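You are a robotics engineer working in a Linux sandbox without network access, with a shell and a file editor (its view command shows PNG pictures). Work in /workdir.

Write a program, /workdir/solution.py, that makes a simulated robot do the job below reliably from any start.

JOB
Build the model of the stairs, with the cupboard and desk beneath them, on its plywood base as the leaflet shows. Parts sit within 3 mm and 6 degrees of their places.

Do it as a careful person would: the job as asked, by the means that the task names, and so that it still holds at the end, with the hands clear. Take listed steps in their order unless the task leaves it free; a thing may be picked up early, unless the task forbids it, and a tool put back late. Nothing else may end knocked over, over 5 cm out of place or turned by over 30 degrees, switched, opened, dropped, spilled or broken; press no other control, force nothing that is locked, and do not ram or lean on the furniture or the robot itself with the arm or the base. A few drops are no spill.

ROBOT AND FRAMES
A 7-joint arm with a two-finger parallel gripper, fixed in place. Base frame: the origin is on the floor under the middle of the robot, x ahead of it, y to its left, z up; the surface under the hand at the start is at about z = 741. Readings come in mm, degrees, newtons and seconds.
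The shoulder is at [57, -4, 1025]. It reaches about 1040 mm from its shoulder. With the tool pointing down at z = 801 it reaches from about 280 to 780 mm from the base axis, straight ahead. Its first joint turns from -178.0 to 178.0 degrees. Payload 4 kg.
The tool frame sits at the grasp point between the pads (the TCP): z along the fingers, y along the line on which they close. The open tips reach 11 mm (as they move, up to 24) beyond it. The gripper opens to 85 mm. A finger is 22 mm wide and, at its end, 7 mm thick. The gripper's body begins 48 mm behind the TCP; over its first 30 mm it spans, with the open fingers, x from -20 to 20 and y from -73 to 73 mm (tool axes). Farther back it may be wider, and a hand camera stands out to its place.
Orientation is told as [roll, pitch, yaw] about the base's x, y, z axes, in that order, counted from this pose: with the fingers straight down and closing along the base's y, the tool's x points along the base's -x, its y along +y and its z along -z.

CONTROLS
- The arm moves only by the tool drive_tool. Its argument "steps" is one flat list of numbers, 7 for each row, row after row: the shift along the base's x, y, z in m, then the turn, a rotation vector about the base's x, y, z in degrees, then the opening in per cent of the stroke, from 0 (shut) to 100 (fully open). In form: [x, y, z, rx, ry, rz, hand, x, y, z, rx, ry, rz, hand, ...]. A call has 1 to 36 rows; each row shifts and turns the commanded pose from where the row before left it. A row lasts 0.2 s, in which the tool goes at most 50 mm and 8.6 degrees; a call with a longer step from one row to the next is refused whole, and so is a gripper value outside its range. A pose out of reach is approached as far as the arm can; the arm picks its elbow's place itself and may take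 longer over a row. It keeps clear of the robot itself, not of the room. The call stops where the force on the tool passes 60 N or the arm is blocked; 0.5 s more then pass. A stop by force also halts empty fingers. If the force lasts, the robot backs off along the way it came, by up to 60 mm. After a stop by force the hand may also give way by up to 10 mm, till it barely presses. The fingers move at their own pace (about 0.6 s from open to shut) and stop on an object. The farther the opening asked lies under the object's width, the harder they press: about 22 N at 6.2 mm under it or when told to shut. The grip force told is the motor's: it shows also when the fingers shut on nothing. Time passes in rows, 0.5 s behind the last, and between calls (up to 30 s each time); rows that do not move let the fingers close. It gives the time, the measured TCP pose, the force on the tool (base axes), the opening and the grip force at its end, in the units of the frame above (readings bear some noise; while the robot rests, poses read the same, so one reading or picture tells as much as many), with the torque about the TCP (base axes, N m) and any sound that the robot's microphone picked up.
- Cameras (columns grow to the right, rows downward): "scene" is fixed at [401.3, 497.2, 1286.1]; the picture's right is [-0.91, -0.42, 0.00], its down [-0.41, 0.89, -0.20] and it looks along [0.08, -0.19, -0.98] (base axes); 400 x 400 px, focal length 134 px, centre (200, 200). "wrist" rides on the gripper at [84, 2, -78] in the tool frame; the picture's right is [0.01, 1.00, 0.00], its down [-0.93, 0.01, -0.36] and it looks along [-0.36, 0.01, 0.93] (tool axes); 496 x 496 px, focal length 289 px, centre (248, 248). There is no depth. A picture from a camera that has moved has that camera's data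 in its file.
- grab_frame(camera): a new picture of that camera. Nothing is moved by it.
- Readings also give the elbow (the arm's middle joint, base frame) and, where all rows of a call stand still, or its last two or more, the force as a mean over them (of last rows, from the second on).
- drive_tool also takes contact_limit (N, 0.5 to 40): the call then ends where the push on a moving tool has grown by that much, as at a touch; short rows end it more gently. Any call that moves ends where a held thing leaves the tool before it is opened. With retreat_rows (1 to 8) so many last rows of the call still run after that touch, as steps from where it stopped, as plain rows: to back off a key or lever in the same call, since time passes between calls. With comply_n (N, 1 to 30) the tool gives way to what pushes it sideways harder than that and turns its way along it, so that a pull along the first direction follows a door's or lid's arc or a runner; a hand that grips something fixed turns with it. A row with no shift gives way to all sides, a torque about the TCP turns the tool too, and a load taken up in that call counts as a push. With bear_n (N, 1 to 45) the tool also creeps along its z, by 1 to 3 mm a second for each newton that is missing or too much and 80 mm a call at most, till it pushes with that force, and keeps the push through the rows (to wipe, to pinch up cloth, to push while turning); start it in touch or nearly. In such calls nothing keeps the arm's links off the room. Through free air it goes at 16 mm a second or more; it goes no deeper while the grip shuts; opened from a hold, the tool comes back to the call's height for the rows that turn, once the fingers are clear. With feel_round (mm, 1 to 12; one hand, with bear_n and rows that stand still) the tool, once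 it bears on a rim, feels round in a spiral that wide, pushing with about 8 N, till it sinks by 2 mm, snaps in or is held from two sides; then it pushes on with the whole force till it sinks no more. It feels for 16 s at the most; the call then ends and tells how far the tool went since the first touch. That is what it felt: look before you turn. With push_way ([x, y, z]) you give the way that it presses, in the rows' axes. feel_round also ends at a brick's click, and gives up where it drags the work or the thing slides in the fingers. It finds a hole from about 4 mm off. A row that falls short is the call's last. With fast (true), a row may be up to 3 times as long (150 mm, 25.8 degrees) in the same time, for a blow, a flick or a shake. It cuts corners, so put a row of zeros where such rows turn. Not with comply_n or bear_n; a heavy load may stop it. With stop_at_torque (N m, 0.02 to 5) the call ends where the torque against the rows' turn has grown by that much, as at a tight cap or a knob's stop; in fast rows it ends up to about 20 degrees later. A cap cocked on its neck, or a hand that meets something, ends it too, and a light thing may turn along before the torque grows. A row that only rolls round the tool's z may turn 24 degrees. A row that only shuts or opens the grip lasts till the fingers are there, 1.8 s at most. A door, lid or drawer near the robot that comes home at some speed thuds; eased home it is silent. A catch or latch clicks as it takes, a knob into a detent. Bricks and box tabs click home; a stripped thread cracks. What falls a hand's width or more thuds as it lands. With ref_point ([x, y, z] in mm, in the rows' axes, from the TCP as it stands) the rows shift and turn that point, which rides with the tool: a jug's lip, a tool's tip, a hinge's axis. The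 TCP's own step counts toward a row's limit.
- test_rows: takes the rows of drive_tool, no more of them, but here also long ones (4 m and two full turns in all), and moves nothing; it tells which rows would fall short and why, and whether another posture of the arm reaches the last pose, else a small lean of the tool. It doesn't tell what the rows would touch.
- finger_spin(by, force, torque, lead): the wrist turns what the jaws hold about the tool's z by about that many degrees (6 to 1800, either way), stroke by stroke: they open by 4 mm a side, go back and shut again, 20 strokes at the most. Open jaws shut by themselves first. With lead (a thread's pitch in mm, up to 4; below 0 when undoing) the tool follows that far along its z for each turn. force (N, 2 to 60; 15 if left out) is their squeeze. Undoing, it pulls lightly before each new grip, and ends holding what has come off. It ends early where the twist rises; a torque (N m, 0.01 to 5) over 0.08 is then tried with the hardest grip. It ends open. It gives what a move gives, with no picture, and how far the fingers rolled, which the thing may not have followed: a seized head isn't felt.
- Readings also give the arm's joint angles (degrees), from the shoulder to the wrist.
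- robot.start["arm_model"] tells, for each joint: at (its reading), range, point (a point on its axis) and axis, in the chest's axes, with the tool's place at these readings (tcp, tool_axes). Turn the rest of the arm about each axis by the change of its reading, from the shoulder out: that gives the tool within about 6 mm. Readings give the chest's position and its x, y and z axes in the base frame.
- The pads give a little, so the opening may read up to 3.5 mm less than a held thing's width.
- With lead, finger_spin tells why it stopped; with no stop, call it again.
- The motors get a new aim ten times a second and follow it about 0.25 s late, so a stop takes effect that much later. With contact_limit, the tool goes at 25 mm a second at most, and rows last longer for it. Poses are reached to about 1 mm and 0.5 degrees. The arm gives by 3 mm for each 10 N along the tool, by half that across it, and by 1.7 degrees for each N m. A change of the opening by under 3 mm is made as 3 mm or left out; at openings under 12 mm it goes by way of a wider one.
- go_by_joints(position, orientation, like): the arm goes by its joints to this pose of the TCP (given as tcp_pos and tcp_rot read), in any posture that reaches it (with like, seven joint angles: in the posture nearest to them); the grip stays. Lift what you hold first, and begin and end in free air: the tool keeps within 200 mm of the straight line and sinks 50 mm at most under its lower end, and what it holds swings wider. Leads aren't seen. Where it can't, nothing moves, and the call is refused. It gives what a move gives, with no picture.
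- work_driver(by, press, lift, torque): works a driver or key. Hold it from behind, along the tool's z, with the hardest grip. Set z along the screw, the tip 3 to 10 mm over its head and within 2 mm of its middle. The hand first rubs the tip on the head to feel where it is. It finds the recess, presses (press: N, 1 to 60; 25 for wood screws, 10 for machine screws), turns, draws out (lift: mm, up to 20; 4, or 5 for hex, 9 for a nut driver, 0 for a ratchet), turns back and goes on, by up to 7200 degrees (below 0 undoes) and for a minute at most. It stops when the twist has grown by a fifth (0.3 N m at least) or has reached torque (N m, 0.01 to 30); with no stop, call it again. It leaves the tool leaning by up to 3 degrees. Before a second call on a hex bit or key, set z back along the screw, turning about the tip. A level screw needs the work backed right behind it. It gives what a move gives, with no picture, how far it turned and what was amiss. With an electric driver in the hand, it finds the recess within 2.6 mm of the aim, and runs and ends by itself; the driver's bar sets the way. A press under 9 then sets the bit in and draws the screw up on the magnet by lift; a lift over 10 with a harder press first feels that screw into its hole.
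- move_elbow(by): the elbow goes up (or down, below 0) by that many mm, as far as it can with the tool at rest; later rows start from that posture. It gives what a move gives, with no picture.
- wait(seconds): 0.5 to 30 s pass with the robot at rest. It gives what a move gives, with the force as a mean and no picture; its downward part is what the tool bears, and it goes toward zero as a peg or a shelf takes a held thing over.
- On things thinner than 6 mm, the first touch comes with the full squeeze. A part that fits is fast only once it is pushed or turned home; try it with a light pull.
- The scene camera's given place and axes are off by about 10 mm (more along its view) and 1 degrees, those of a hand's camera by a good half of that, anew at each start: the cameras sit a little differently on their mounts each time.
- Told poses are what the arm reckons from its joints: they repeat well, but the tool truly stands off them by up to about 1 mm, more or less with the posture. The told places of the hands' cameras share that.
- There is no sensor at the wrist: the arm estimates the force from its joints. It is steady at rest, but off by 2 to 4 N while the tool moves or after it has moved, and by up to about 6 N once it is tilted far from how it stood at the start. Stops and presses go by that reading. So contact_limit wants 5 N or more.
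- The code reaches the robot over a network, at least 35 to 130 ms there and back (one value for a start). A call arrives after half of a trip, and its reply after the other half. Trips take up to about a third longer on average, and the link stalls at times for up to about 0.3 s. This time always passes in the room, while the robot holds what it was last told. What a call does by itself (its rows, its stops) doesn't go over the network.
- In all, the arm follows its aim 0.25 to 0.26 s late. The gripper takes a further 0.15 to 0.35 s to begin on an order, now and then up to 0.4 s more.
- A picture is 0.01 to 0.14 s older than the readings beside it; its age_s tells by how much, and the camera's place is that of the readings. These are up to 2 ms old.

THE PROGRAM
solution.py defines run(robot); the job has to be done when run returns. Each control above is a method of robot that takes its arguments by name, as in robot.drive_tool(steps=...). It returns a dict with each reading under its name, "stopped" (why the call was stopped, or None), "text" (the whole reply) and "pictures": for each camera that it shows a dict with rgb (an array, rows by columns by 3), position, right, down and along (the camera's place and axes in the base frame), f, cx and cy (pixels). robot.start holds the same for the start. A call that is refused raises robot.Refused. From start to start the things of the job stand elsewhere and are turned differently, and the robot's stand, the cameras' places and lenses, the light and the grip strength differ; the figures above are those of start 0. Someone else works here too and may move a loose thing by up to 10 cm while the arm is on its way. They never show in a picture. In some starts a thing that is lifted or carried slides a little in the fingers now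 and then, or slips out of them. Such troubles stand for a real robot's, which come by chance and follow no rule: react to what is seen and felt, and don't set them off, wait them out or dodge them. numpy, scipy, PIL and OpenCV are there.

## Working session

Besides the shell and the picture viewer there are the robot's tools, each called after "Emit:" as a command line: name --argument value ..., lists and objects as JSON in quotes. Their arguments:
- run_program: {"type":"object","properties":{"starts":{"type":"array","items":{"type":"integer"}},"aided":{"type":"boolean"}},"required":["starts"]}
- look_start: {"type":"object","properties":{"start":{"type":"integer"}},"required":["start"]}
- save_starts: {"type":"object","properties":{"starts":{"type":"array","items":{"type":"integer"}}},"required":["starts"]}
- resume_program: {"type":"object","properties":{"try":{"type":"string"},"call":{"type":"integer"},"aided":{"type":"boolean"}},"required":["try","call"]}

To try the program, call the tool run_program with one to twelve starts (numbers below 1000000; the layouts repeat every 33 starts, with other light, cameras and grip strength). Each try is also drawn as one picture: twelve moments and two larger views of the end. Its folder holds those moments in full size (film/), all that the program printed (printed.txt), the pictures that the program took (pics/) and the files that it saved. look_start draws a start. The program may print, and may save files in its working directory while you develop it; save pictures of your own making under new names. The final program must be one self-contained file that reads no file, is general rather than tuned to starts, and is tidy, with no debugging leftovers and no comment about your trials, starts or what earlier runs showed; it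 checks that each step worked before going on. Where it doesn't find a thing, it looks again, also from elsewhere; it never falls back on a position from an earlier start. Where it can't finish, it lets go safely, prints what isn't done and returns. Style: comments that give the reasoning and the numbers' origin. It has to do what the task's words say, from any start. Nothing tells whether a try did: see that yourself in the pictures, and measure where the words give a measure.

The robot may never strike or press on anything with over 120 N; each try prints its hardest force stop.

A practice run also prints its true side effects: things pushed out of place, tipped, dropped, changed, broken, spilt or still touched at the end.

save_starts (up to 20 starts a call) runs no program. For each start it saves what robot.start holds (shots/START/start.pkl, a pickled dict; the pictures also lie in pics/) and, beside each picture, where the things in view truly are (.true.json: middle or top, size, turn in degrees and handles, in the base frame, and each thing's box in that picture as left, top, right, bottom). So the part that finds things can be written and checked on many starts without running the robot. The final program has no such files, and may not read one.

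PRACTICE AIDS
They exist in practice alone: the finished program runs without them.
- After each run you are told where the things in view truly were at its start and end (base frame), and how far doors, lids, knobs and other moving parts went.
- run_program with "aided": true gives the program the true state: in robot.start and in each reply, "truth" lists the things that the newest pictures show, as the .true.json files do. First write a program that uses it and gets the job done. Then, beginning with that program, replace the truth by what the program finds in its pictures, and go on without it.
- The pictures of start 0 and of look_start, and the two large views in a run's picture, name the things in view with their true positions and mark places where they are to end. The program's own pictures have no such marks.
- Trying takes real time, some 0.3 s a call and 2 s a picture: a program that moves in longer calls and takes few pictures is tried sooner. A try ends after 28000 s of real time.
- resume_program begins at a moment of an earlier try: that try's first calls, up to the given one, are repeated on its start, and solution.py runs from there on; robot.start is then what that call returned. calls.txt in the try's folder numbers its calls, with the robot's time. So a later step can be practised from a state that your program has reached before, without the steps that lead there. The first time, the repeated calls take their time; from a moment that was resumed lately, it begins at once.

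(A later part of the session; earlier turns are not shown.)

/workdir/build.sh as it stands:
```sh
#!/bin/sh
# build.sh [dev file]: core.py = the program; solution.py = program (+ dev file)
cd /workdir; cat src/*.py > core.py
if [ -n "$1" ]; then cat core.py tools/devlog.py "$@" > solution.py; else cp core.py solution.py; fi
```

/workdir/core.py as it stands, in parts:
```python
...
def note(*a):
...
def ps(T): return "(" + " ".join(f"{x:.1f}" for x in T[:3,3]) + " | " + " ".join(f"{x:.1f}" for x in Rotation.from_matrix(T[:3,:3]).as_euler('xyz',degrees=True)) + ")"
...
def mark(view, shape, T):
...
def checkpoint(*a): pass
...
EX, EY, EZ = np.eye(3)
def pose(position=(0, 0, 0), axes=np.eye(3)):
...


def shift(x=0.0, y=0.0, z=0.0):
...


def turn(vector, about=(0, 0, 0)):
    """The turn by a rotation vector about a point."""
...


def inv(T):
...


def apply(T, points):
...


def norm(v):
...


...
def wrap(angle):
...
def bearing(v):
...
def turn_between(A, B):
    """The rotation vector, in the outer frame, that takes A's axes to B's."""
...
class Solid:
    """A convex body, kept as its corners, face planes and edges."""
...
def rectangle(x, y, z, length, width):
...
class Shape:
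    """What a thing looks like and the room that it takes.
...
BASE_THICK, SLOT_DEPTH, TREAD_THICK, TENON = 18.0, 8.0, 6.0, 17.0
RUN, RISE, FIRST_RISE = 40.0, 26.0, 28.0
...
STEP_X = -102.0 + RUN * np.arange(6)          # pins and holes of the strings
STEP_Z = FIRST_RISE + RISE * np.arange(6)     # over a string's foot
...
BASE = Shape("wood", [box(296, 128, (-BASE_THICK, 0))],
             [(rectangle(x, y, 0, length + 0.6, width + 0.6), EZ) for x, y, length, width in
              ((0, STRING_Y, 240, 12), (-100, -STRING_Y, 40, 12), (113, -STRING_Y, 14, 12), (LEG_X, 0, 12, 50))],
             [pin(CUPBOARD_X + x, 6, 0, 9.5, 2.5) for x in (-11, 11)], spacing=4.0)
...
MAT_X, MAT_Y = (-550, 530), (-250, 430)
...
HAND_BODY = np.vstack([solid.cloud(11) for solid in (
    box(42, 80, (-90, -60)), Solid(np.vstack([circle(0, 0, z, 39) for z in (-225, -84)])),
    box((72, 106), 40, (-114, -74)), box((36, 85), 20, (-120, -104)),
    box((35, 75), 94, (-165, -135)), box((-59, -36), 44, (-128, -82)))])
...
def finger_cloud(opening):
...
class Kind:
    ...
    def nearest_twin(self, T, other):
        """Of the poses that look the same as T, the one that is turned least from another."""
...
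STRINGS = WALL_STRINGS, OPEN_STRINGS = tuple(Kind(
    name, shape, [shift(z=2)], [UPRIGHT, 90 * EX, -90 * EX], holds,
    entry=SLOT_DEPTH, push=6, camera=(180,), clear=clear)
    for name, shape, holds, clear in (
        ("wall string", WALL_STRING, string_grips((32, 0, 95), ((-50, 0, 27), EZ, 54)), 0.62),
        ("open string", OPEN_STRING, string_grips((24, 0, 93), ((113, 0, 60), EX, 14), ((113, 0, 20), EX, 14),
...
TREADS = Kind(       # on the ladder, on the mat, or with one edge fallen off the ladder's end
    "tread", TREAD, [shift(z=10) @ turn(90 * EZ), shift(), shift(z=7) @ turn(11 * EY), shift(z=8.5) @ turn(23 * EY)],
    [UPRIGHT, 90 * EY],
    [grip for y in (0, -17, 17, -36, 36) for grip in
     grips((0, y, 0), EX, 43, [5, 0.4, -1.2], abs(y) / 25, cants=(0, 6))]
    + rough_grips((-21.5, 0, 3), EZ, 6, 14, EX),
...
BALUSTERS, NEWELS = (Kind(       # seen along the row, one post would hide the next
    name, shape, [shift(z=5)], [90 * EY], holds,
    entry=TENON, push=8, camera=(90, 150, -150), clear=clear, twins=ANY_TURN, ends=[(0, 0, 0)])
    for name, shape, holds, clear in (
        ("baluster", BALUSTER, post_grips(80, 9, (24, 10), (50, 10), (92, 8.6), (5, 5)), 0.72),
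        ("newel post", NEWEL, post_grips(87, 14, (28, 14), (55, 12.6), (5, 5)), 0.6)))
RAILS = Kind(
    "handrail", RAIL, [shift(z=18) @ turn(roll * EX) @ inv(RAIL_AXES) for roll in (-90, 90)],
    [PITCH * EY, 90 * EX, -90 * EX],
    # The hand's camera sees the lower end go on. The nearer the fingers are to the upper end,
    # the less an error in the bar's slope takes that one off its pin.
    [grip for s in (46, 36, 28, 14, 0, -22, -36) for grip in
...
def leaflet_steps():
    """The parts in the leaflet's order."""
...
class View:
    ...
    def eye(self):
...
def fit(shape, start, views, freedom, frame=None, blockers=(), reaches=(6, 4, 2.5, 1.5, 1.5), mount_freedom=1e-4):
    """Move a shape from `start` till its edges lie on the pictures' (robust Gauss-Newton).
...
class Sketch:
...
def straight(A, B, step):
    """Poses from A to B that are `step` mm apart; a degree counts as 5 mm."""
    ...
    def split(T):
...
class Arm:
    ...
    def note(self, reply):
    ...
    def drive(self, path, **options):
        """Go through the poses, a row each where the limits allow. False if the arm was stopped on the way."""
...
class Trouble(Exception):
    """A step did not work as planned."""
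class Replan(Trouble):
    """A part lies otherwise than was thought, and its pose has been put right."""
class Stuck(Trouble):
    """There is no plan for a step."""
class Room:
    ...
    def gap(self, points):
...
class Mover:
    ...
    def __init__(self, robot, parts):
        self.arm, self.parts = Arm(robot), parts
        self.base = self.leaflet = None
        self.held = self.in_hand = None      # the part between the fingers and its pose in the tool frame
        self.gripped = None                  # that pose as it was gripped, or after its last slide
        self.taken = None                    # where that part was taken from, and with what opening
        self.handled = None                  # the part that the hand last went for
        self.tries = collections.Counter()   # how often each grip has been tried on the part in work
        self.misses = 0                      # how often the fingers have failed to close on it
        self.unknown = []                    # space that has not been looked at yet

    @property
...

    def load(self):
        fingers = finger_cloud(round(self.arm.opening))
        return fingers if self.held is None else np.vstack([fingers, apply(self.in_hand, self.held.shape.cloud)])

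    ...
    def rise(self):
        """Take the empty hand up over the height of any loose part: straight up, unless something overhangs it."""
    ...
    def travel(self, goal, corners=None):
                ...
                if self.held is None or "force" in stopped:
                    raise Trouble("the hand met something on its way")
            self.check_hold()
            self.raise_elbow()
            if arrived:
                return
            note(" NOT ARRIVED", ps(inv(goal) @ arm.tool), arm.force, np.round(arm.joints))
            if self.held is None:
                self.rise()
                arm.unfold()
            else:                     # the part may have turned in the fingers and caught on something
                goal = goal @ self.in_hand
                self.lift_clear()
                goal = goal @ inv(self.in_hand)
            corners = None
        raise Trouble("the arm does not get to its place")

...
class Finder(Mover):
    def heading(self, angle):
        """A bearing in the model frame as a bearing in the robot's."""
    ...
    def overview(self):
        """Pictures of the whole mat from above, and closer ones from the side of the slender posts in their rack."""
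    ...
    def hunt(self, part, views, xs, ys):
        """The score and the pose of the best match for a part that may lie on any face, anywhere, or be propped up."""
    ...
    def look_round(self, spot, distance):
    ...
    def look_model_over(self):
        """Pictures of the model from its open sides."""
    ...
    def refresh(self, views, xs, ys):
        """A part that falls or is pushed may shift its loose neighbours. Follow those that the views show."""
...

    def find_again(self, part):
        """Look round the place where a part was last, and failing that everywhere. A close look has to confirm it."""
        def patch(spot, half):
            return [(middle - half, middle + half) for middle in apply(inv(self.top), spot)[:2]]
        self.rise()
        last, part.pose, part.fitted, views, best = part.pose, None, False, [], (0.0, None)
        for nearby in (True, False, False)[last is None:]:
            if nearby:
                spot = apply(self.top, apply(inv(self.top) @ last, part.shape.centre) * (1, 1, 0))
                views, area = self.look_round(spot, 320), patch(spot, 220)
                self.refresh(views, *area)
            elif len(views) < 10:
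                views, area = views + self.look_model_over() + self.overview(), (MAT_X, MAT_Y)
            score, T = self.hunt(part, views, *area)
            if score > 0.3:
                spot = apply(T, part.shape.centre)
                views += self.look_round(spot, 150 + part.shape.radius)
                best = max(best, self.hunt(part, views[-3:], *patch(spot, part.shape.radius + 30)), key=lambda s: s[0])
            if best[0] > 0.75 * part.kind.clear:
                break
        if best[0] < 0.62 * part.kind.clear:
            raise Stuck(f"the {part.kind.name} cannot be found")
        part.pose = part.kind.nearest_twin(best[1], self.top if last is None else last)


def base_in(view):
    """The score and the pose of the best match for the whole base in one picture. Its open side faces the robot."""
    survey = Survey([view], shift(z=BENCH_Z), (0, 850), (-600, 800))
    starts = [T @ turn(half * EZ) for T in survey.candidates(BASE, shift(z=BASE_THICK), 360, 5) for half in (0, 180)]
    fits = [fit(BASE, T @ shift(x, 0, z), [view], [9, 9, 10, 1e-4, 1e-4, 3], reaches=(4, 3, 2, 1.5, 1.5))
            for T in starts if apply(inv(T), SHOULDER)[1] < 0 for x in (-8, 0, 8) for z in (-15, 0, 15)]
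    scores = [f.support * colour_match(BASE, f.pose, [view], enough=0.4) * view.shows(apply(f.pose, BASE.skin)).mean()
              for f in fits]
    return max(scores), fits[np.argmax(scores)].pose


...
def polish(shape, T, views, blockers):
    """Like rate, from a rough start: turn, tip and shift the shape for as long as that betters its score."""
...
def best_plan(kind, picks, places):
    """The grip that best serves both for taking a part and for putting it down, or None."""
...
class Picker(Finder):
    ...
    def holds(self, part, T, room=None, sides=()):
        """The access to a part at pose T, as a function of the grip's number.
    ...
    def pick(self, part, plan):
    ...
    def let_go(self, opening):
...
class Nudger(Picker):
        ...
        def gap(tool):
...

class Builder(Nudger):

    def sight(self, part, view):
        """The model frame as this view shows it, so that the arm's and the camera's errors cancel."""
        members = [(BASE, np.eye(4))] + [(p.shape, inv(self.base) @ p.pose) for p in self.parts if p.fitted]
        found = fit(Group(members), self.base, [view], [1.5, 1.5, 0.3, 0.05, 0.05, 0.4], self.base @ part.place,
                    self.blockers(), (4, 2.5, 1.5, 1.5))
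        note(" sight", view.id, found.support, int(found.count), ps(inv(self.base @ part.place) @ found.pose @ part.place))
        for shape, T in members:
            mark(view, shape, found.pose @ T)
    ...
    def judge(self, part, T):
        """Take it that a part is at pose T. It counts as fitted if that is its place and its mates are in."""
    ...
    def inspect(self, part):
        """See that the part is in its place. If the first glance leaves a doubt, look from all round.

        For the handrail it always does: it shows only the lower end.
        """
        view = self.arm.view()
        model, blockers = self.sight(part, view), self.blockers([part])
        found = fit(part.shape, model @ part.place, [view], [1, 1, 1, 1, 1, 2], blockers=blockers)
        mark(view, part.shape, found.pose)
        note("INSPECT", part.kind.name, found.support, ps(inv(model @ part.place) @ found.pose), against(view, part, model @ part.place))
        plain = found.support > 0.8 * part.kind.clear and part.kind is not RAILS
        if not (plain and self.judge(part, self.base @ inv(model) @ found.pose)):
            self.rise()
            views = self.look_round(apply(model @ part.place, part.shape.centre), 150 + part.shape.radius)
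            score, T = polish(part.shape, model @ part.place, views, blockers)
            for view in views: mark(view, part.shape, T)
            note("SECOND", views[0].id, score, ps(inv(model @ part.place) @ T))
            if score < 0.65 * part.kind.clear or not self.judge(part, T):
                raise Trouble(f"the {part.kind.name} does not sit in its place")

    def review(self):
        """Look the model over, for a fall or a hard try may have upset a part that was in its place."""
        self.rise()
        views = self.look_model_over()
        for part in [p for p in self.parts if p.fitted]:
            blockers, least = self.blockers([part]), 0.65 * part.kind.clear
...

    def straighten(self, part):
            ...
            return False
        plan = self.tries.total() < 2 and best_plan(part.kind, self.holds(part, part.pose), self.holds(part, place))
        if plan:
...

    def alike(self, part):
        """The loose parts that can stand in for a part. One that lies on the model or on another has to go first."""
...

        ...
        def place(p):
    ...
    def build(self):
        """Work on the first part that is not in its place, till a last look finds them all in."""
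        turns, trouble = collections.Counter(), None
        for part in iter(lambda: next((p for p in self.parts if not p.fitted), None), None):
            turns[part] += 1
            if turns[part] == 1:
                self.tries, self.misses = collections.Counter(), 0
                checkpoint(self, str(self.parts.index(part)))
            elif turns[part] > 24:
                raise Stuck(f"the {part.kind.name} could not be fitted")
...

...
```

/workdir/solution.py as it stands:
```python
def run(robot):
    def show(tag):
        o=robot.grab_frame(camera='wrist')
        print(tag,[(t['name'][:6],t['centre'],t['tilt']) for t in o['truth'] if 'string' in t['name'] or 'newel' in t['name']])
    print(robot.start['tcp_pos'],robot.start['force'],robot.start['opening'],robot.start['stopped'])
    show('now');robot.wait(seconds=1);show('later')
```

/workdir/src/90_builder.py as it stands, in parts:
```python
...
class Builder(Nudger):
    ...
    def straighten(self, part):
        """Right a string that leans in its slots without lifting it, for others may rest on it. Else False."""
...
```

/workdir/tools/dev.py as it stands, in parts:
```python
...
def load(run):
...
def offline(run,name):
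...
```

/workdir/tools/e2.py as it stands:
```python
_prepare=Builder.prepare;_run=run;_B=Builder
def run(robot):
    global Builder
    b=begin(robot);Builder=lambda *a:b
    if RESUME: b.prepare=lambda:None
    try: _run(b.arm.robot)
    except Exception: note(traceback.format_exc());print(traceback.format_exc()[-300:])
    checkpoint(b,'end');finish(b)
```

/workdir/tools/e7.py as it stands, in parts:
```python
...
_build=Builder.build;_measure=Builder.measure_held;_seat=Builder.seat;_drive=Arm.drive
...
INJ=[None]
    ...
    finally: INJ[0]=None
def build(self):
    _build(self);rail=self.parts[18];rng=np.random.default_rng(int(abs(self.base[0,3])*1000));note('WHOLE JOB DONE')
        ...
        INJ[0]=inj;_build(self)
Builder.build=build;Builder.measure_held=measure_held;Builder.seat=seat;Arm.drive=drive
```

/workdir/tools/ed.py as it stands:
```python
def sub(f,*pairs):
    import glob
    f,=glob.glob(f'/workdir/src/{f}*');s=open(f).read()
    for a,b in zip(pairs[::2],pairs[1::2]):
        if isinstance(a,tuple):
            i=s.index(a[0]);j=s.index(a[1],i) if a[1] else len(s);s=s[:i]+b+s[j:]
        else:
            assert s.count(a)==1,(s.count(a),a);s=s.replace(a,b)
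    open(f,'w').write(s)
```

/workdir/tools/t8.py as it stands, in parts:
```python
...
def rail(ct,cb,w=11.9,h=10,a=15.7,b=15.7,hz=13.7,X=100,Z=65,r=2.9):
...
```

```bash
cd /workdir; ./build.sh tools/e2.py; for r in 026_start43 027_start35 029_start66 029_start72; do echo == $r; awk '/STRAIGHTEN/{print; exit} {print}' runs/$r/notes.txt | grep -E "^pick|^ (down|felt|push|swung)|INSPECT|TROUBLE|STRAI|REVIEW (wall|open)" | tail -12 | cut -c1-110; done; cd tools; python3 - <<'E'
from dev import *
import glob
# clearance of the hand from the balusters when the first newel is let go
for d in sorted(glob.glob('/workdir/runs/03[234]*')):
    try: b,D,V=offline(d[14:],'16')
    except KeyError: continue
    n=open(d+'/notes.txt').read().split('== checkpoint 16 ')[1].split('INSPECT')[0]
    k=int([l for l in n.split('\n') if l.startswith(' held')][-1].split()[1]);T=shift(z=-20)@V[k].tool
    room=b.room([b.parts[16]])
    print(d[-11:],round(wrap(bearing(T[:2,0])-b.heading(0))),[round(room.gap(apply(T,finger_cloud(o))),1).item() for o in (14,30)],round(room.gap(apply(T,HAND_BODY)),1),end=' ; ')
E
```

```text
== 026_start43
REVIEW wall string 0.65 647 (0.2 -0.2 -0.1 | -0.2 0.1 0.0) 0
REVIEW open string 0.25 1103 (0.3 -3.1 0.1 | -0.9 0.2 -0.2) 0
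pick open string 1.63 0.00 0.88 0.76 28 28 (24.0 0.0 105.9 | 180.0 0.0 180.0)
STRAIGHTEN (0.4 0.8 0.1 | 0.1 0.2 -0.1) [-1.1 -0.5  1.5]
== 027_start35
TROUBLE the handrail is not where it was
pick handrail 3.00 0.65 1.62 0.73 28 28 (21.8 0.0 28.1 | 180.0 0.0 180.0)
TROUBLE the fingers did not close on the handrail
pick handrail 3.35 0.75 1.41 1.19 28 28 (-6.4 0.0 15.9 | 180.0 15.0 180.0)
 down (0.3 0.2 -6.8 | -0.0 0.0 -0.2) [ 1.5 -0.4  1. ] False
INSPECT handrail 0.25 (1.2 -1.1 0.2 | 0.2 -0.8 -0.7) 
TROUBLE the handrail does not sit in its place
REVIEW wall string 0.62 211 (0.5 -0.5 0.1 | -0.1 0.1 0.1) 56
REVIEW open string 0.25 587 (0.7 3.5 0.8 | 0.8 -0.2 -0.4) 56
TROUBLE the camera cannot be brought there
pick open string 1.85 0.00 1.12 0.74 22 28 (24.0 0.0 105.9 | 180.0 0.0 180.0)
STRAIGHTEN (-0.8 0.6 0.2 | 0.3 0.1 -0.1) [ 3.  -2.4  9.6]
== 029_start66
 down (-0.1 -0.1 5.2 | 0.1 0.1 -0.1) [0.1 1.  0.1] True
 felt (-1.0 -0.8 -0.8 | -0.5 0.1 0.5) [ 0.4 -7.4  8.7] False
INSPECT open string 0.86 (-0.6 -0.1 -0.4 | 0.1 -0.0 0.0) TRUE [-0.6  0.6  0.9] foot 0.9 tilt 0
pick tread 2.77 0.00 2.04 0.73 59 59 (0.0 0.0 17.7 | 180.0 0.0 90.0)
 down (-0.4 0.7 3.4 | 0.0 -0.0 0.1) [-0.4  0.5  0.2] True
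 felt (-0.1 3.1 -0.1 | -0.6 -0.0 1.1) [-6.6 -3.4  7.4] False
INSPECT tread 0.60 (-0.0 1.2 -0.8 | 1.5 -0.1 0.7) TRUE [3.7 1.  0.9] foot 0.9 tilt 1
TROUBLE the tread does not sit in its place
REVIEW wall string 0.28 702 (0.0 2.7 0.9 | -1.1 0.1 -1.3) 73
REVIEW open string 0.72 1150 (0.4 0.4 -0.1 | 0.0 -0.0 0.1) 73
pick wall string 1.58 0.00 0.85 0.73 28 28 (32.0 0.0 107.9 | 180.0 0.0 180.0)
STRAIGHTEN (0.8 -0.4 1.2 | -0.1 -0.2 -0.1) [ 0.6 -2.3  6.9]
== 029_start72
pick open string 2.25 0.00 1.47 0.78 28 28 (24.0 0.0 105.9 | 180.0 0.0 180.0)
 down (-0.3 -0.5 0.3 | -0.3 0.0 -0.1) [-0.9 -0.5  1.8] True
INSPECT open string 0.81 (-0.3 0.1 -0.2 | -0.0 0.1 -0.1) TRUE [-0.3 -0.9  0.7] foot 0.7 tilt 0
pick tread 1.91 0.00 1.24 0.67 53 59 (0.0 0.0 17.7 | 180.0 0.0 90.0)
 down (0.4 0.6 4.1 | 0.3 0.2 0.1) [ 0.1 -0.3  0.4] True
 felt (0.2 -4.1 0.2 | -0.0 -0.0 0.6) [2.4 3.4 5.2] False
INSPECT tread 0.58 (0.5 -1.0 0.6 | -1.9 -0.1 0.7) TRUE [-1.2 -4.   0.7] foot -0.3 tilt 1
TROUBLE the tread does not sit in its place
REVIEW wall string 0.24 695 (0.7 -3.6 -0.2 | -0.1 -0.3 0.6) 81
REVIEW open string 0.75 1198 (0.5 0.3 0.1 | 0.1 -0.0 -0.0) 81
pick wall string 1.76 0.00 1.00 0.76 28 28 (32.0 0.0 107.9 | 180.0 0.0 0.0)
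STRAIGHTEN (0.4 0.1 0.0 | -0.2 0.0 -0.1) [-3.7 -1.1  7.6]
032_start35 150 [8.3, 8.4] 20.0 ; 032_start66 150 [9.3, 9.4] 20.0 ; 032_start70 150 [9.6, 9.5] 20.0 ; 032_start72 150 [8.7, 8.8] 20.0 ; 032_start75 150 [8.9, 8.7] 20.0 ; 032_start76 150 [9.7, 9.5] 20.0 ; 032_start78 150 [8.5, 8.4] 20.0 ; 032_start79 150 [8.8, 8.8] 20.0 ; 33_start110 150 [8.9, 8.7] 20.0 ; 033_start74 150 [8.7, 8.5] 20.0 ; 033_start77 150 [8.6, 8.4] 20.0 ; 033_start80 150 [8.1, 7.9] 20.0 ; 033_start81 150 [8.9, 8.7] 20.0 ; 033_start82 150 [9.7, 9.5] 20.0 ; 033_start83 150 [7.9, 7.9] 20.0 ; 033_start84 150 [8.4, 8.4] 20.0 ; 033_start85 150 [10.7, 10.5] 20.0 ; 033_start99 150 [8.7, 8.5] 20.0 ; 34_start100 150 [7.2, 7.3] 20.0 ; 34_start101 150 [8.5, 8.5] 20.0 ; 34_start102 150 [10.3, 10.1] 20.0 ; 034_start52 150 [8.6, 8.7] 20.0 ; 034_start80 150 [8.3, 8.2] 20.0 ; 034_start81 150 [9.4, 9.2] 20.0 ; 
```

```bash
cd /workdir/tools; cat > tr.py <<'E'
# tr.py RUN ids : parts that are truly off their places in these views
from dev import *
D,V=load(sys.argv[1]);base=D['base'];P=leaflet_steps()
for k in map(int,sys.argv[2:]):
    out=[]
    for t in V[k].truth:
        c=[(norm(t['centre']-apply(base@p.place,p.shape.centre)),i) for i,p in enumerate(P) if p.kind.name in t['name']]
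        if c and (min(c)[0]>2.4 or 2<t['tilt']<178):
            i=min(c)[1];out.append(f"{i}:{((t['centre']-apply(base@P[i].place,P[i].shape.centre))@base[:3,:3]).round().astype(int)}t{t['tilt']}")
    print(k,*out)
E
python3 tr.py 034_start81 180 181 182 183 186 189 192 196 197 198 199 200; echo; python3 tr.py 034_start100 167 168 169 170 171 172 173 174 175 178 179 180 181 182 183 184 185 188; echo; python3 tr.py 034_start52 189 190 191 192 193 194 195 196; cd ..; for s in 81 100 52; do echo == $s; awk '/TROUBLE the handrail does not/,0' runs/034_start$s/notes.txt | grep -v -E "^ (way|at|stage)|REVIEW (cup|desk|tread|wall|open)|elbow" | sed -E 's/hunt \[([0-9]+),[^]]*\]/hunt \1/' | cut -c1-110 | head -22; done
```

```text
180
181
182
183
186 17:[2 3 1]t4
189 4:[0 9 1]t6 5:[-1  8  1]t6 7:[0 5 2]t0 17:[ 0 17  1]t1 6:[-1  3  2]t0 15:[ 0 16  1]t3 9:[ 0 11  1]t0 12:[0 8 1]t4 8:[-1  8  1]t0 13:[-1 10  1]t4 11:[ 0 16  1]t0 14:[ 0 14  1]t4
192 4:[0 9 1]t6 5:[-1  8  1]t6 7:[0 5 2]t0 17:[ 0 17  1]t1 6:[-1  3  2]t0 15:[ 0 16  1]t3 9:[ 0 11  1]t0 12:[0 8 1]t4 8:[-1  8  1]t0 13:[-1 10  1]t4 11:[ 0 16  1]t0 14:[ 0 14  1]t4
196 4:[0 9 1]t6 5:[-1  8  1]t6 7:[0 5 2]t0 17:[ 0 17  1]t1 6:[-1  3  2]t0 15:[ 0 16  1]t3 9:[ 0 11  1]t0 12:[0 8 1]t4 8:[-1  8  1]t0 13:[-1 10  1]t4 11:[ 0 16  1]t0 14:[ 0 14  1]t4
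197 4:[0 9 1]t6 5:[-1  8  1]t6 7:[0 5 2]t0 17:[ 0 17  1]t1 6:[-1  3  2]t0 15:[ 0 16  1]t3 9:[ 0 11  1]t0 12:[0 8 1]t4 8:[-1  8  1]t0 13:[-1 10  1]t4 11:[ 0 16  1]t0 14:[ 0 14  1]t4
198 4:[0 9 1]t6 5:[-1  8  1]t6 7:[0 5 2]t0 17:[ 0 17  1]t1 6:[-1  3  2]t0 15:[ 0 16  1]t3 9:[ 0 11  1]t0 12:[0 8 1]t4 8:[-1  8  1]t0 13:[-1 10  1]t4 11:[ 0 16  1]t0 14:[ 0 14  1]t4
199 4:[0 9 1]t6 5:[-1  8  1]t6 7:[0 5 2]t0 17:[ 0 17  1]t1 6:[-1  3  2]t0 15:[ 0 16  1]t3 9:[ 0 11  1]t0 12:[0 8 1]t4 8:[-1  8  1]t0 13:[-1 10  1]t4 11:[ 0 16  1]t0 14:[ 0 14  1]t4
200 4:[0 9 1]t6 5:[-1  8  1]t6 7:[0 5 2]t0 17:[ 0 17  1]t1 6:[-1  3  2]t0 15:[ 0 16  1]t3 9:[ 0 11  1]t0 12:[0 8 1]t4 8:[-1  8  1]t0 13:[-1 10  1]t4 11:[ 0 16  1]t0 14:[ 0 14  1]t4

167 18:[ 3  1 11]t0
168 16:[3 1 1]t4 18:[2 1 6]t3
169 16:[3 1 1]t4
170 16:[3 1 1]t4
171 16:[3 1 1]t4
172 16:[3 1 1]t4 18:[2 1 6]t3
173 4:[ 0 11  1]t8 5:[ 0 10  1]t7 8:[ 1 12  2]t0 16:[-1 15  2]t14 6:[1 5 2]t0 15:[ 0 24  1]t11 10:[ 0 18  1]t0 14:[ 0 20  1]t10 9:[ 0 14  1]t0 13:[ 0 16  1]t8 7:[1 8 2]t0 12:[ 0 12  2]t7
174 4:[0 9 1]t7 5:[0 9 1]t6 8:[ 1 10  2]t0 16:[-6 11  3]t12 6:[0 4 2]t0 15:[-5 23  1]t13 10:[-1 16  1]t0 14:[ 0 18  1]t9 9:[ 1 12  1]t0 13:[ 0 14  1]t8 7:[1 7 2]t0 12:[ 0 11  1]t6
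175 4:[0 9 1]t7 5:[0 9 1]t6 8:[ 1 10  2]t0 16:[-6 11  3]t12 6:[0 4 2]t0 15:[-5 23  1]t13 10:[-1 16  1]t0 14:[ 0 18  1]t9 9:[ 1 12  1]t0 13:[ 0 14  1]t8 7:[1 7 2]t0 12:[ 0 11  1]t6
178 4:[0 9 1]t7 5:[0 9 1]t6 8:[ 1 10  2]t0 16:[-6 11  3]t12 6:[0 4 2]t0 15:[-5 23  1]t13 10:[-1 16  1]t0 14:[ 0 18  1]t9 9:[ 1 12  1]t0 13:[ 0 14  1]t8 7:[1 7 2]t0 12:[ 0 11  1]t6
179 4:[0 9 1]t7 5:[0 9 1]t6 8:[ 1 10  2]t0 16:[-6 11  3]t12 6:[0 4 2]t0 15:[-5 23  1]t13 10:[-1 16  1]t0 14:[ 0 18  1]t9 9:[ 1 12  1]t0 13:[ 0 14  1]t8 7:[1 7 2]t0 12:[ 0 11  1]t6
180 4:[0 9 1]t7 5:[0 9 1]t6 8:[ 1 10  2]t0 16:[-6 11  3]t12 6:[0 4 2]t0 10:[-1 16  1]t0 9:[ 1 12  1]t0 7:[1 7 2]t0 12:[ 0 11  1]t6 9:[  73  104 -105]t169 16:[139 157 -73]t90 18:[-123  150 -187]t90
181 4:[0 9 1]t7 5:[0 9 1]t6 8:[ 1 10  2]t0 16:[-6 11  3]t12 6:[0 4 2]t0 10:[-1 16  1]t0 9:[ 1 12  1]t0 7:[1 7 2]t0 9:[  73  104 -105]t169 16:[139 157 -73]t90 18:[-123  150 -187]t90
182 4:[0 9 1]t7 5:[0 9 1]t6 8:[ 1 10  2]t0 16:[-6 11  3]t12 6:[0 4 2]t0 10:[-1 16  1]t0 9:[ 1 12  1]t0 7:[1 7 2]t0 9:[  73  104 -105]t169 16:[139 157 -73]t90 18:[-123  150 -187]t90
183 4:[0 9 1]t7 5:[0 9 1]t6 8:[ 1 10  2]t0 16:[-6 11  3]t12 6:[0 4 2]t0 10:[-1 16  1]t0 9:[ 1 12  1]t0 7:[1 7 2]t0 12:[ 0 11  1]t6 9:[  73  104 -105]t169 16:[139 157 -73]t90 18:[-123  150 -187]t90
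184 4:[0 9 1]t7 5:[0 9 1]t6 8:[ 1 10  2]t0 16:[-6 11  3]t12 6:[0 4 2]t0 15:[-5 23  1]t13 10:[-1 16  1]t0 14:[ 0 18  1]t9 9:[ 1 12  1]t0 13:[ 0 14  1]t8 7:[1 7 2]t0 12:[ 0 11  1]t6
185 4:[0 9 1]t7 5:[0 9 1]t6 8:[ 1 10  2]t0 16:[-6 11  3]t12 6:[0 4 2]t0 10:[-1 16  1]t0 9:[ 1 12  1]t0 7:[1 7 2]t0 9:[  73  104 -105]t169 16:[139 157 -73]t90 18:[-123  150 -187]t90
188 4:[0 9 1]t7 5:[0 9 1]t6 8:[ 1 10  2]t0 16:[-6 11  3]t12 6:[0 4 2]t0 10:[-1 16  1]t0 9:[ 1 12  1]t0 7:[1 7 2]t0 9:[  73  104 -105]t169 16:[139 157 -73]t90 18:[-123  150 -187]t90

189 18:[-3  1  6]t3
190
191
192 18:[-3  1  6]t3
193 18:[-3  1  6]t3
194
195
196
== 81
TROUBLE the handrail does not sit in its place
== checkpoint 18t1 call 629 t 1423.20 real 1971
 hunt 186 0.39 (-1.1 -29.6 196.7 | -1.1 0.1 3.1)
 hunt 189 0.63 (-1.8 -29.4 196.1 | -1.0 0.1 3.1)
 doubt 0.42 (-1.2 -2.0 2.0 | -5.4 0.4 1.1)
 doubt 0.76 (-0.5 -0.4 0.9 | -5.8 0.1 0.1)
 doubt 0.66 (0.3 2.8 1.8 | 0.1 0.1 -179.9)
 doubt 0.59 (-0.1 5.6 1.5 | -0.2 0.2 -0.2)
 doubt 0.48 (0.4 8.5 7.0 | -179.9 0.3 179.3)
 hunt 196 0.71 (-22.0 7.9 90.5 | -0.1 -0.0 179.8)
 hunt 199 0.74 (-21.8 7.6 96.6 | -180.0 0.3 -0.2)
 doubt 0.48 (-0.4 11.2 0.8 | 0.0 -0.2 0.5)
 hunt 202 0.66 (17.7 10.7 122.4 | -180.0 0.1 -179.7)
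 hunt 205 0.66 (17.9 10.7 116.5 | 0.1 0.4 0.3)
 doubt 0.27 (-1.1 -2.5 0.3 | -0.3 -0.4 -3.9)
 hunt 208 0.67 (57.9 13.1 142.1 | 0.2 0.2 -0.1)
 hunt 211 0.69 (57.9 13.3 142.5 | 0.2 0.2 -0.1)
 doubt 0.36 (-0.5 -0.2 -0.0 | 0.4 -0.1 -0.6)
REVIEW baluster 0.28 294 (-1.9 3.2 0.4 | 2.7 1.4 0.1) 192
 doubt 0.65 (-0.0 4.1 1.9 | -3.9 0.5 -0.2)
REVIEW baluster 0.31 432 (2.9 -4.0 0.8 | -3.9 -0.8 0.1) 192
 doubt 0.69 (-0.2 6.8 1.5 | -4.0 1.1 7.5)
== 100
TROUBLE the handrail does not sit in its place
== checkpoint 18t1 call 583 t 1232.10 real 1688
  [589] drive_tool heard: thud [-15, 27, -14, 89, 11, 66, 62]
 hunt 172 0.12 (-3.6 -33.0 197.2 | -2.0 -0.2 -178.8)
 hunt 172 0.59 (-124.2 109.1 7.8 | 90.3 -0.3 67.3)
 hunt 191 0.69 (-124.4 108.9 8.1 | 89.9 0.2 -112.8)
 doubt 0.44 (0.6 -1.8 -0.0 | -7.5 -0.4 -0.2)
 doubt 0.83 (0.2 -0.3 0.6 | -6.5 -0.2 -0.0)
 doubt 0.69 (-0.1 3.6 0.9 | -0.2 0.5 -0.5)
 doubt 0.64 (0.8 6.6 0.7 | -0.1 0.1 -0.0)
 doubt 0.57 (0.8 10.0 0.6 | -0.0 -0.0 -0.1)
 doubt 0.58 (0.8 13.0 0.4 | 0.1 0.0 179.7)
 doubt 0.60 (-0.2 15.5 0.4 | -0.1 -0.1 -1.0)
 doubt 0.10 (0.5 -0.5 -1.1 | -2.5 1.4 -0.7)
 hunt 198 0.85 (91.3 101.9 10.0 | 10.7 4.1 153.3)
 hunt 201 0.95 (91.3 102.2 9.9 | -11.0 -4.9 -26.6)
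REVIEW baluster 0.27 385 (-1.1 -2.8 -0.6 | -2.9 0.4 0.0) 194
 doubt 0.74 (0.3 4.6 1.7 | -6.2 0.0 0.1)
REVIEW baluster 0.24 416 (0.6 -0.7 2.0 | 0.9 -2.1 -0.0) 194
 doubt 0.42 (-5.8 1.4 5.9 | 6.6 2.8 -178.2)
REVIEW baluster 0.21 431 (-0.7 0.8 -0.4 | 0.2 0.2 -0.0) 194
 doubt 0.28 (-0.4 -15.0 2.3 | -10.5 -5.0 -4.1)
== 52
TROUBLE the handrail does not sit in its place
== checkpoint 18t1 call 646 t 1464.50 real 1872
 hunt 193 0.21 (25.2 -19.4 148.2 | -0.4 6.9 7.6)
 hunt 193 0.24 (6.1 -38.1 201.6 | 4.7 -2.7 1.9)
 hunt 193 0.24 (6.1 -38.1 201.6 | 4.7 -2.7 1.9)
TROUBLE the handrail cannot be found
== checkpoint 18t2 call 686 t 1567.30 real 2825
 hunt 212 0.43 (23.2 -15.7 152.0 | -5.1 24.0 7.6)
 hunt 228 0.61 (21.9 -20.0 163.6 | -2.4 17.8 7.0)
pick handrail 18.42 5.88 7.35 5.20 18 28 (-0.7 0.0 29.7 | 180.0 30.0 180.0)
 remeasure 231 0.54 (21.2 -20.2 146.0 | -3.0 17.7 6.8)
 remeasure 232 0.64 (21.7 -20.0 146.1 | -3.4 17.7 6.5)
 shut 12.00 (-0.0 0.4 -0.6 | 0.2 -0.0 -0.2) [-1.4 -1.1 -0.8] 26.20 5.53
 held 233 0.74 51 (-0.0 -0.0 0.3 | -0.1 -0.1 0.0) 12.00 
 HIGHER 2.90 146.64
 held 234 0.79 51 (-0.0 -0.0 0.6 | -0.1 -0.2 0.0) 12.00 TRUE [-0.3  1.3  1.9] foot -59.0 tilt 18
 held 235 0.79 51 (-0.0 -0.0 0.7 | -0.1 -0.3 -0.0) 12.00 TRUE [-0.5  1.6  1. ] foot 1.5 tilt 2
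 sight 235 0.76 501 (0.9 0.1 0.8 | 0.0 -0.0 0.0)
 hover (-0.0 -0.2 13.8 | 0.2 -0.2 0.1) [-0.5  1.6 -1.6]
 held 236 0.77 51 (0.0 0.0 0.4 | -0.1 -0.1 -0.0) 12.00 TRUE [-0.3  0.8  1. ] foot 1.0 tilt 2
 sight 236 0.74 552 (0.5 0.0 0.6 | -0.0 -0.0 0.0)
 hover (0.1 -0.4 13.1 | 0.0 -0.0 -0.0) [-0.5  1.4 -1.6]
```

```bash
cd /workdir/tools; python3 - <<'E'
from ed import sub
sub('60','''        self.unknown = []                    # space that has not been looked at yet
''','''        self.unknown = []                    # space to keep out of till it has been looked at
''',
'''    def load(self):''','''    @contextlib.contextmanager
    def warily(self, *parts):
        """Keep the hand well off the model and these parts: till a look tells, they may lean or lie a little aside."""
        def envelope(things):
            points = np.vstack([apply(inv(self.base) @ T, shape.corners) for shape, T in things])
            points = np.vstack([points + 8 * EZ, points * (1, 1, 0) - BASE_THICK * EZ])
            points = np.vstack([points + corner for corner in rectangle(0, 0, 0, 20, 40)])
            return Shape("white", [Solid(points[ConvexHull(points).vertices])], spacing=100.0)
        model = [(BASE, self.base)] + [(p.shape, self.base @ p.place) for p in self.parts if p.fitted or p in parts]
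        groups, before = [model] + [[(p.shape, p.pose)] for p in parts if p.pose is not None], self.unknown
        self.unknown = before + list(map(envelope, groups))
        try:
            self.rise()
            yield
        finally:
            self.unknown = before

    def load(self):''')
sub('70',('    def find_again(self, part):','\n\ndef base_in'),'''    def search(self, part, last):
        """Look round the place where a part was last, and failing that everywhere. A close look has to confirm it."""
        def patch(spot, half):
            return [(middle - half, middle + half) for middle in apply(inv(self.top), spot)[:2]]
        views, best = [], (0.0, None)
        for nearby in (True, False, False)[last is None:]:
            if nearby:
                spot = apply(self.top, apply(inv(self.top) @ last, part.shape.centre) * (1, 1, 0.4))
                views, area = self.look_round(spot, 320), patch(spot, 220)
                self.refresh(views, *area)
            elif len(views) < 10:
                views, area = views + self.look_model_over() + self.overview(), (MAT_X, MAT_Y)
            score, T = self.hunt(part, views, *area)
            if score > 0.3:
                spot = apply(T, part.shape.centre)
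                views += self.look_round(spot, 150 + part.shape.radius)
                best = max(best, self.hunt(part, views[-3:], *patch(spot, part.shape.radius + 30)), key=lambda s: s[0])
            if best[0] > 0.75 * part.kind.clear:
                break
        return best

    def find_again(self, part):
        with self.warily(part):
            last, part.pose, part.fitted = part.pose, None, False
            score, T = self.search(part, last)
        if score < 0.62 * part.kind.clear:
            raise Stuck(f"the {part.kind.name} cannot be found")
        part.pose = part.kind.nearest_twin(T, self.top if last is None else last)
''')
sub('90','''class Builder(Nudger):
''','''def leant(part, angle):
    """A stair part's pose in the model frame when the strings lean in their slots by an angle about x.

    The treads stay level and go along with the strings' steps; the posts lean about half as much.
    """
    x, y, z = part.place[:3, 3]
    if part.kind in STRINGS:
        return turn(angle * EX, (x, y, z)) @ part.place
    height = np.interp(x, STEP_X, STEP_Z)
    own = (part.kind is not TREADS) * EX / 2 - (part.kind is RAILS) * EZ * RISE / RUN
    return shift(0, -np.radians(angle) * height, 1) @ turn(angle * own, (x, y, height)) @ part.place


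class Builder(Nudger):
''',
('        if not (plain and self.judge','    def review(self):'),'''        if plain and self.judge(part, self.base @ inv(model) @ found.pose):
            return
        with self.warily(part):
            views = self.look_round(apply(model @ part.place, part.shape.centre), 150 + part.shape.radius)
        score, T = polish(part.shape, model @ part.place, views, blockers)
        for view in views: mark(view, part.shape, T)
        note("SECOND", views[0].id, score, ps(inv(model @ part.place) @ T))
        if score < 0.65 * part.kind.clear:
            raise Trouble(f"the {part.kind.name} is not to be seen in its place")
        if not self.judge(part, T):
            self.review()
            raise Replan(f"the {part.kind.name} does not sit in its place")

    def check_lean(self, views):
        """The strings can tip by 7 degrees in their slots, and stay so. Where the wall string is hidden, treads tell."""
        stairs = [p for p in self.parts if p.fitted and p.kind in (*STRINGS, TREADS, BALUSTERS, NEWELS, RAILS)]
        if all(p.shape.flat_sided for p in stairs):         # only the posts tie the open string to the rest
            stairs = [p for p in stairs if p.kind is not OPEN_STRINGS]

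        def support(angle):
            things, blockers = [(p.shape, self.base @ leant(p, angle)) for p in stairs], self.blockers(stairs)
            fits = [fit(shape, T, views, [0.5] * 6, None, blockers + [t for t in things if t[1] is not T], (2.5, 1.5))
                    for shape, T in things]
            return sum(f.support * f.count for f in fits) / (1 + sum(f.count for f in fits))
        supports = {angle: support(angle) for angle in (0, -7, -6, 6, 7)}
        angle = max(supports, key=supports.get)
        note("LEAN", angle, *supports.values())
        if supports[angle] > supports[0] + 0.15:
            for part in stairs:
                part.pose, part.fitted = self.base @ leant(part, angle), False

''',
'''        self.rise()
        views = self.look_model_over()
''','''        with self.warily():
            views = self.look_model_over()
        self.check_lean(views)
''',
('        plan = self.tries.total() < 2 and best_plan','    def alike('),'''        near = [p for p in self.parts if p.pose is not None and norm((p.pose - self.base @ p.place)[:3, 3]) < 35]
        laden = any(part in p.mates for p in near)
        plan = best_plan(part.kind, self.holds(part, part.pose), self.holds(part, place))
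        if laden and not plan:
            raise Stuck(f"the {part.kind.name} leans where the hand cannot right it")
        if not plan or self.tries.total() > 1 and not laden:
            return False
        self.pick(part, plan)
        tool = place @ inv(self.in_hand)
        arm.drive(straight(arm.aim, tool, 2) + straight(tool, shift(z=-5) @ tool, 1.5), contact_limit=10)
        note("STRAIGHTEN", ps(inv(tool) @ arm.tool), arm.force)
        self.let_go(plan.place.opening)
        for other in near:            # what leant with it has come back with it, as far as a look bears out
            self.judge(other, self.base @ other.place)
        self.review()
        return True

''',
'''        turns, trouble = collections.Counter(), None
''','''        turns, trouble, current = collections.Counter(), None, None
''',
'''            if turns[part] == 1:
                self.tries, self.misses = collections.Counter(), 0
                checkpoint(self, str(self.parts.index(part)))
            elif turns[part] > 24:''','''            if part is not current:
                current, self.tries, self.misses = part, collections.Counter(), 0
                checkpoint(self, str(self.parts.index(part)) + "b" * (turns[part] > 1))
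            if turns[part] > 24:''')
E
cd ..; ./build.sh tools/e2.py; cd tools; cat > t53.py <<'E'
from dev import *
for run,c,k in (('034_start101','16t1',136),('034_start81','18t1',192),('034_start100','18t1',194),('033_start82','19',-4),('033_start83','19',-4)):
    b,D,V=offline(run,c);t=time.time();b.check_lean(V[k:k+4 or None]);t=time.time()-t
    p=b.parts[4]
    if not p.fitted:
        plan=best_plan(p.kind,b.holds(p,p.pose),b.holds(p,b.base@p.place));print(plan and (plan.cost,ps(plan.grip.pose),plan.pick.opening,plan.place.opening))
    b.rise=lambda:None;t1=time.time()
    with b.warily(b.parts[18]): print(round(t,1),round(time.time()-t1,1),[len(s.solids[0].normals) for s in b.unknown])
E
python3 t53.py
```

```text
LEAN 7 0.28 0.20 0.21 0.64 0.66
(np.float64(13.09808670604466), '(141.4 0.0 132.6 | 180.0 45.0 0.0)', 28, 28)
1.1 0.0 [13, 26]
LEAN -6 0.28 0.54 0.63 0.20 0.20
None
1.4 0.0 [13, 26]
LEAN -7 0.25 0.52 0.49 0.21 0.21
None
1.3 0.0 [13, 26]
LEAN 0 0.60 0.29 0.30 0.26 0.25
1.4 0.0 [16, 7]
LEAN 0 0.71 0.25 0.27 0.29 0.27
1.5 0.0 [16, 7]
```

```bash
cd /workdir/tools; python3 - <<'E'
from ed import sub
sub('90',('    def straighten(self, part):','    def alike('),'''    def straighten(self, part):
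        """Right a string that leans in its slots without lifting it, for others may rest on it. Else False."""
        arm, off = self.arm, inv(self.base @ part.place) @ part.pose
        if part.kind not in STRINGS or norm(off[:3, 3]) > 4 or norm(turn_between(np.eye(4), off)) > 12:
            return False
        along = [p for p in self.parts[::-1] if not p.fitted and p.pose is not None
                 and norm((p.pose - self.base @ p.place)[:3, 3]) < 35]
        treads, room = [p for p in along if part in p.mates], self.room(along)
        laden = any(part in p.mates and (p.fitted or p in along) for p in self.parts)
        if self.tries.total() > 1 and not laden:
            return False
        for handle in treads * (part.kind is WALL_STRINGS) + [part]:       # a tread brings it along by its pin
            place = self.base @ handle.place
            plan = best_plan(handle.kind, self.holds(handle, handle.pose), self.holds(handle, place, room))
            if plan:
                self.pick(handle, plan)
                tool = handle.kind.nearest_twin(place, handle.pose) @ inv(self.in_hand)
                arm.drive(straight(arm.aim, tool, 2) + straight(tool, shift(z=-5) @ tool, 1.5), contact_limit=10)
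                note("STRAIGHTEN", ps(inv(tool) @ arm.tool), arm.force)
                self.let_go(plan.pick.opening)
                for other in along[::-1]:     # what leant with it has come back with it, as far as a look bears out
                    self.judge(other, self.base @ other.place)
                self.review()
                return True
        if laden:
            raise Stuck(f"the {part.kind.name} leans where the hand cannot right it")
        return False

''')
E
cd ..; ./build.sh tools/e2.py; cd tools; cat > t53.py <<'E'
from dev import *
class X(Exception): pass
def pick(self,p,plan): print(self.parts.index(p),round(plan.cost,1),ps(plan.grip.pose),plan.pick.opening);raise X()
Builder.pick=pick
for run,c,k in (('034_start101','16t1',136),('034_start81','18t1',192),('034_start100','18t1',194)):
    b,D,V=offline(run,c);b.check_lean(V[k:k+4 or None])
    try: b.straighten(b.parts[4])
    except X: pass
E
python3 t53.py; grep -n "def work_on" -A16 ../src/90_builder.py | head -8
```

```text
LEAN 7 0.28 0.20 0.21 0.64 0.66
11 1.0 (0.0 0.0 17.7 | 180.0 0.0 90.0) 59
LEAN -6 0.28 0.54 0.63 0.20 0.20
11 2.9 (-2.4 17.0 15.3 | 174.0 0.0 90.0) 59
LEAN -7 0.25 0.52 0.49 0.21 0.21
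11 2.4 (0.0 5.9 19.8 | 180.0 15.0 90.0) 59
229:    def work_on(self, part):
230-        """Fit a part, or do the next thing that has to be done before it can be taken."""
231-        if not self.alike(part):
232-            self.find_again(part)
233-        if self.straighten(part) or any(self.regrip(stray) for stray in self.strays(part)):
234-            return
235-        plan = self.choose(part)
236-        if plan:
```

```bash
cd /workdir/tools; python3 - <<'E'
from ed import sub
sub('90','''        if part.kind not in STRINGS or norm(off[:3, 3]) > 4 or''','''        if norm(off[:3, 3]) > 4 or''',
'''        if self.straighten(part) or any(''','''        if part.kind in STRINGS and self.straighten(part) or any(''')
s=open('e7.py').read()
i=s.index('def build(self):');j=s.index('Builder.build=')
s=s[:i]+'''def rack(self,sign):
    note('CYCLE rack',sign);p=[p for p in self.parts if p.kind is TREADS and p.fitted][-1];h=self.holds(p,p.pose);plan=best_plan(p.kind,h,h);was=p.pose
    self.pick(p,plan);a=self.arm;a.drive(straight(a.aim,pose(sign*np.radians(6.7)*(p.place[2,3]+8)*self.base[:3,1]+.5*EZ)@a.aim,2),contact_limit=10)
    self.let_go(plan.pick.opening);p.pose=was;self.review()
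_find=Builder.find_again
def find_again(self,p):
    try: _find(self,p)
    except Stuck as e: raise RuntimeError(str(e))
_inspect=Builder.inspect
def inspect(self,p):
    _inspect(self,p)
    if self.parts.index(p)==self.when: self.when=-1;rack(self,self.sign)
def build(self):
    rng=np.random.default_rng(int(abs(self.base[0,3])*1000));self.when=rng.choice([8,11,13,16]);self.sign=rng.choice([-1,1])
    _build(self);rail=self.parts[18];note('WHOLE JOB DONE');Builder.find_again=find_again
    rack(self,-self.sign);_build(self)
    inj=-1.8*EY if rng.random()<.7 else 4*EZ*self.sign
    note('CYCLE',inj);rail.fitted=False;INJ[0]=inj;_build(self)
Builder.inspect=inspect
'''+s[j:]
open('e8.py','w').write(s)
E
cd ..; ./build.sh tools/e2.py tools/e8.py
```

```text
(no output)
```

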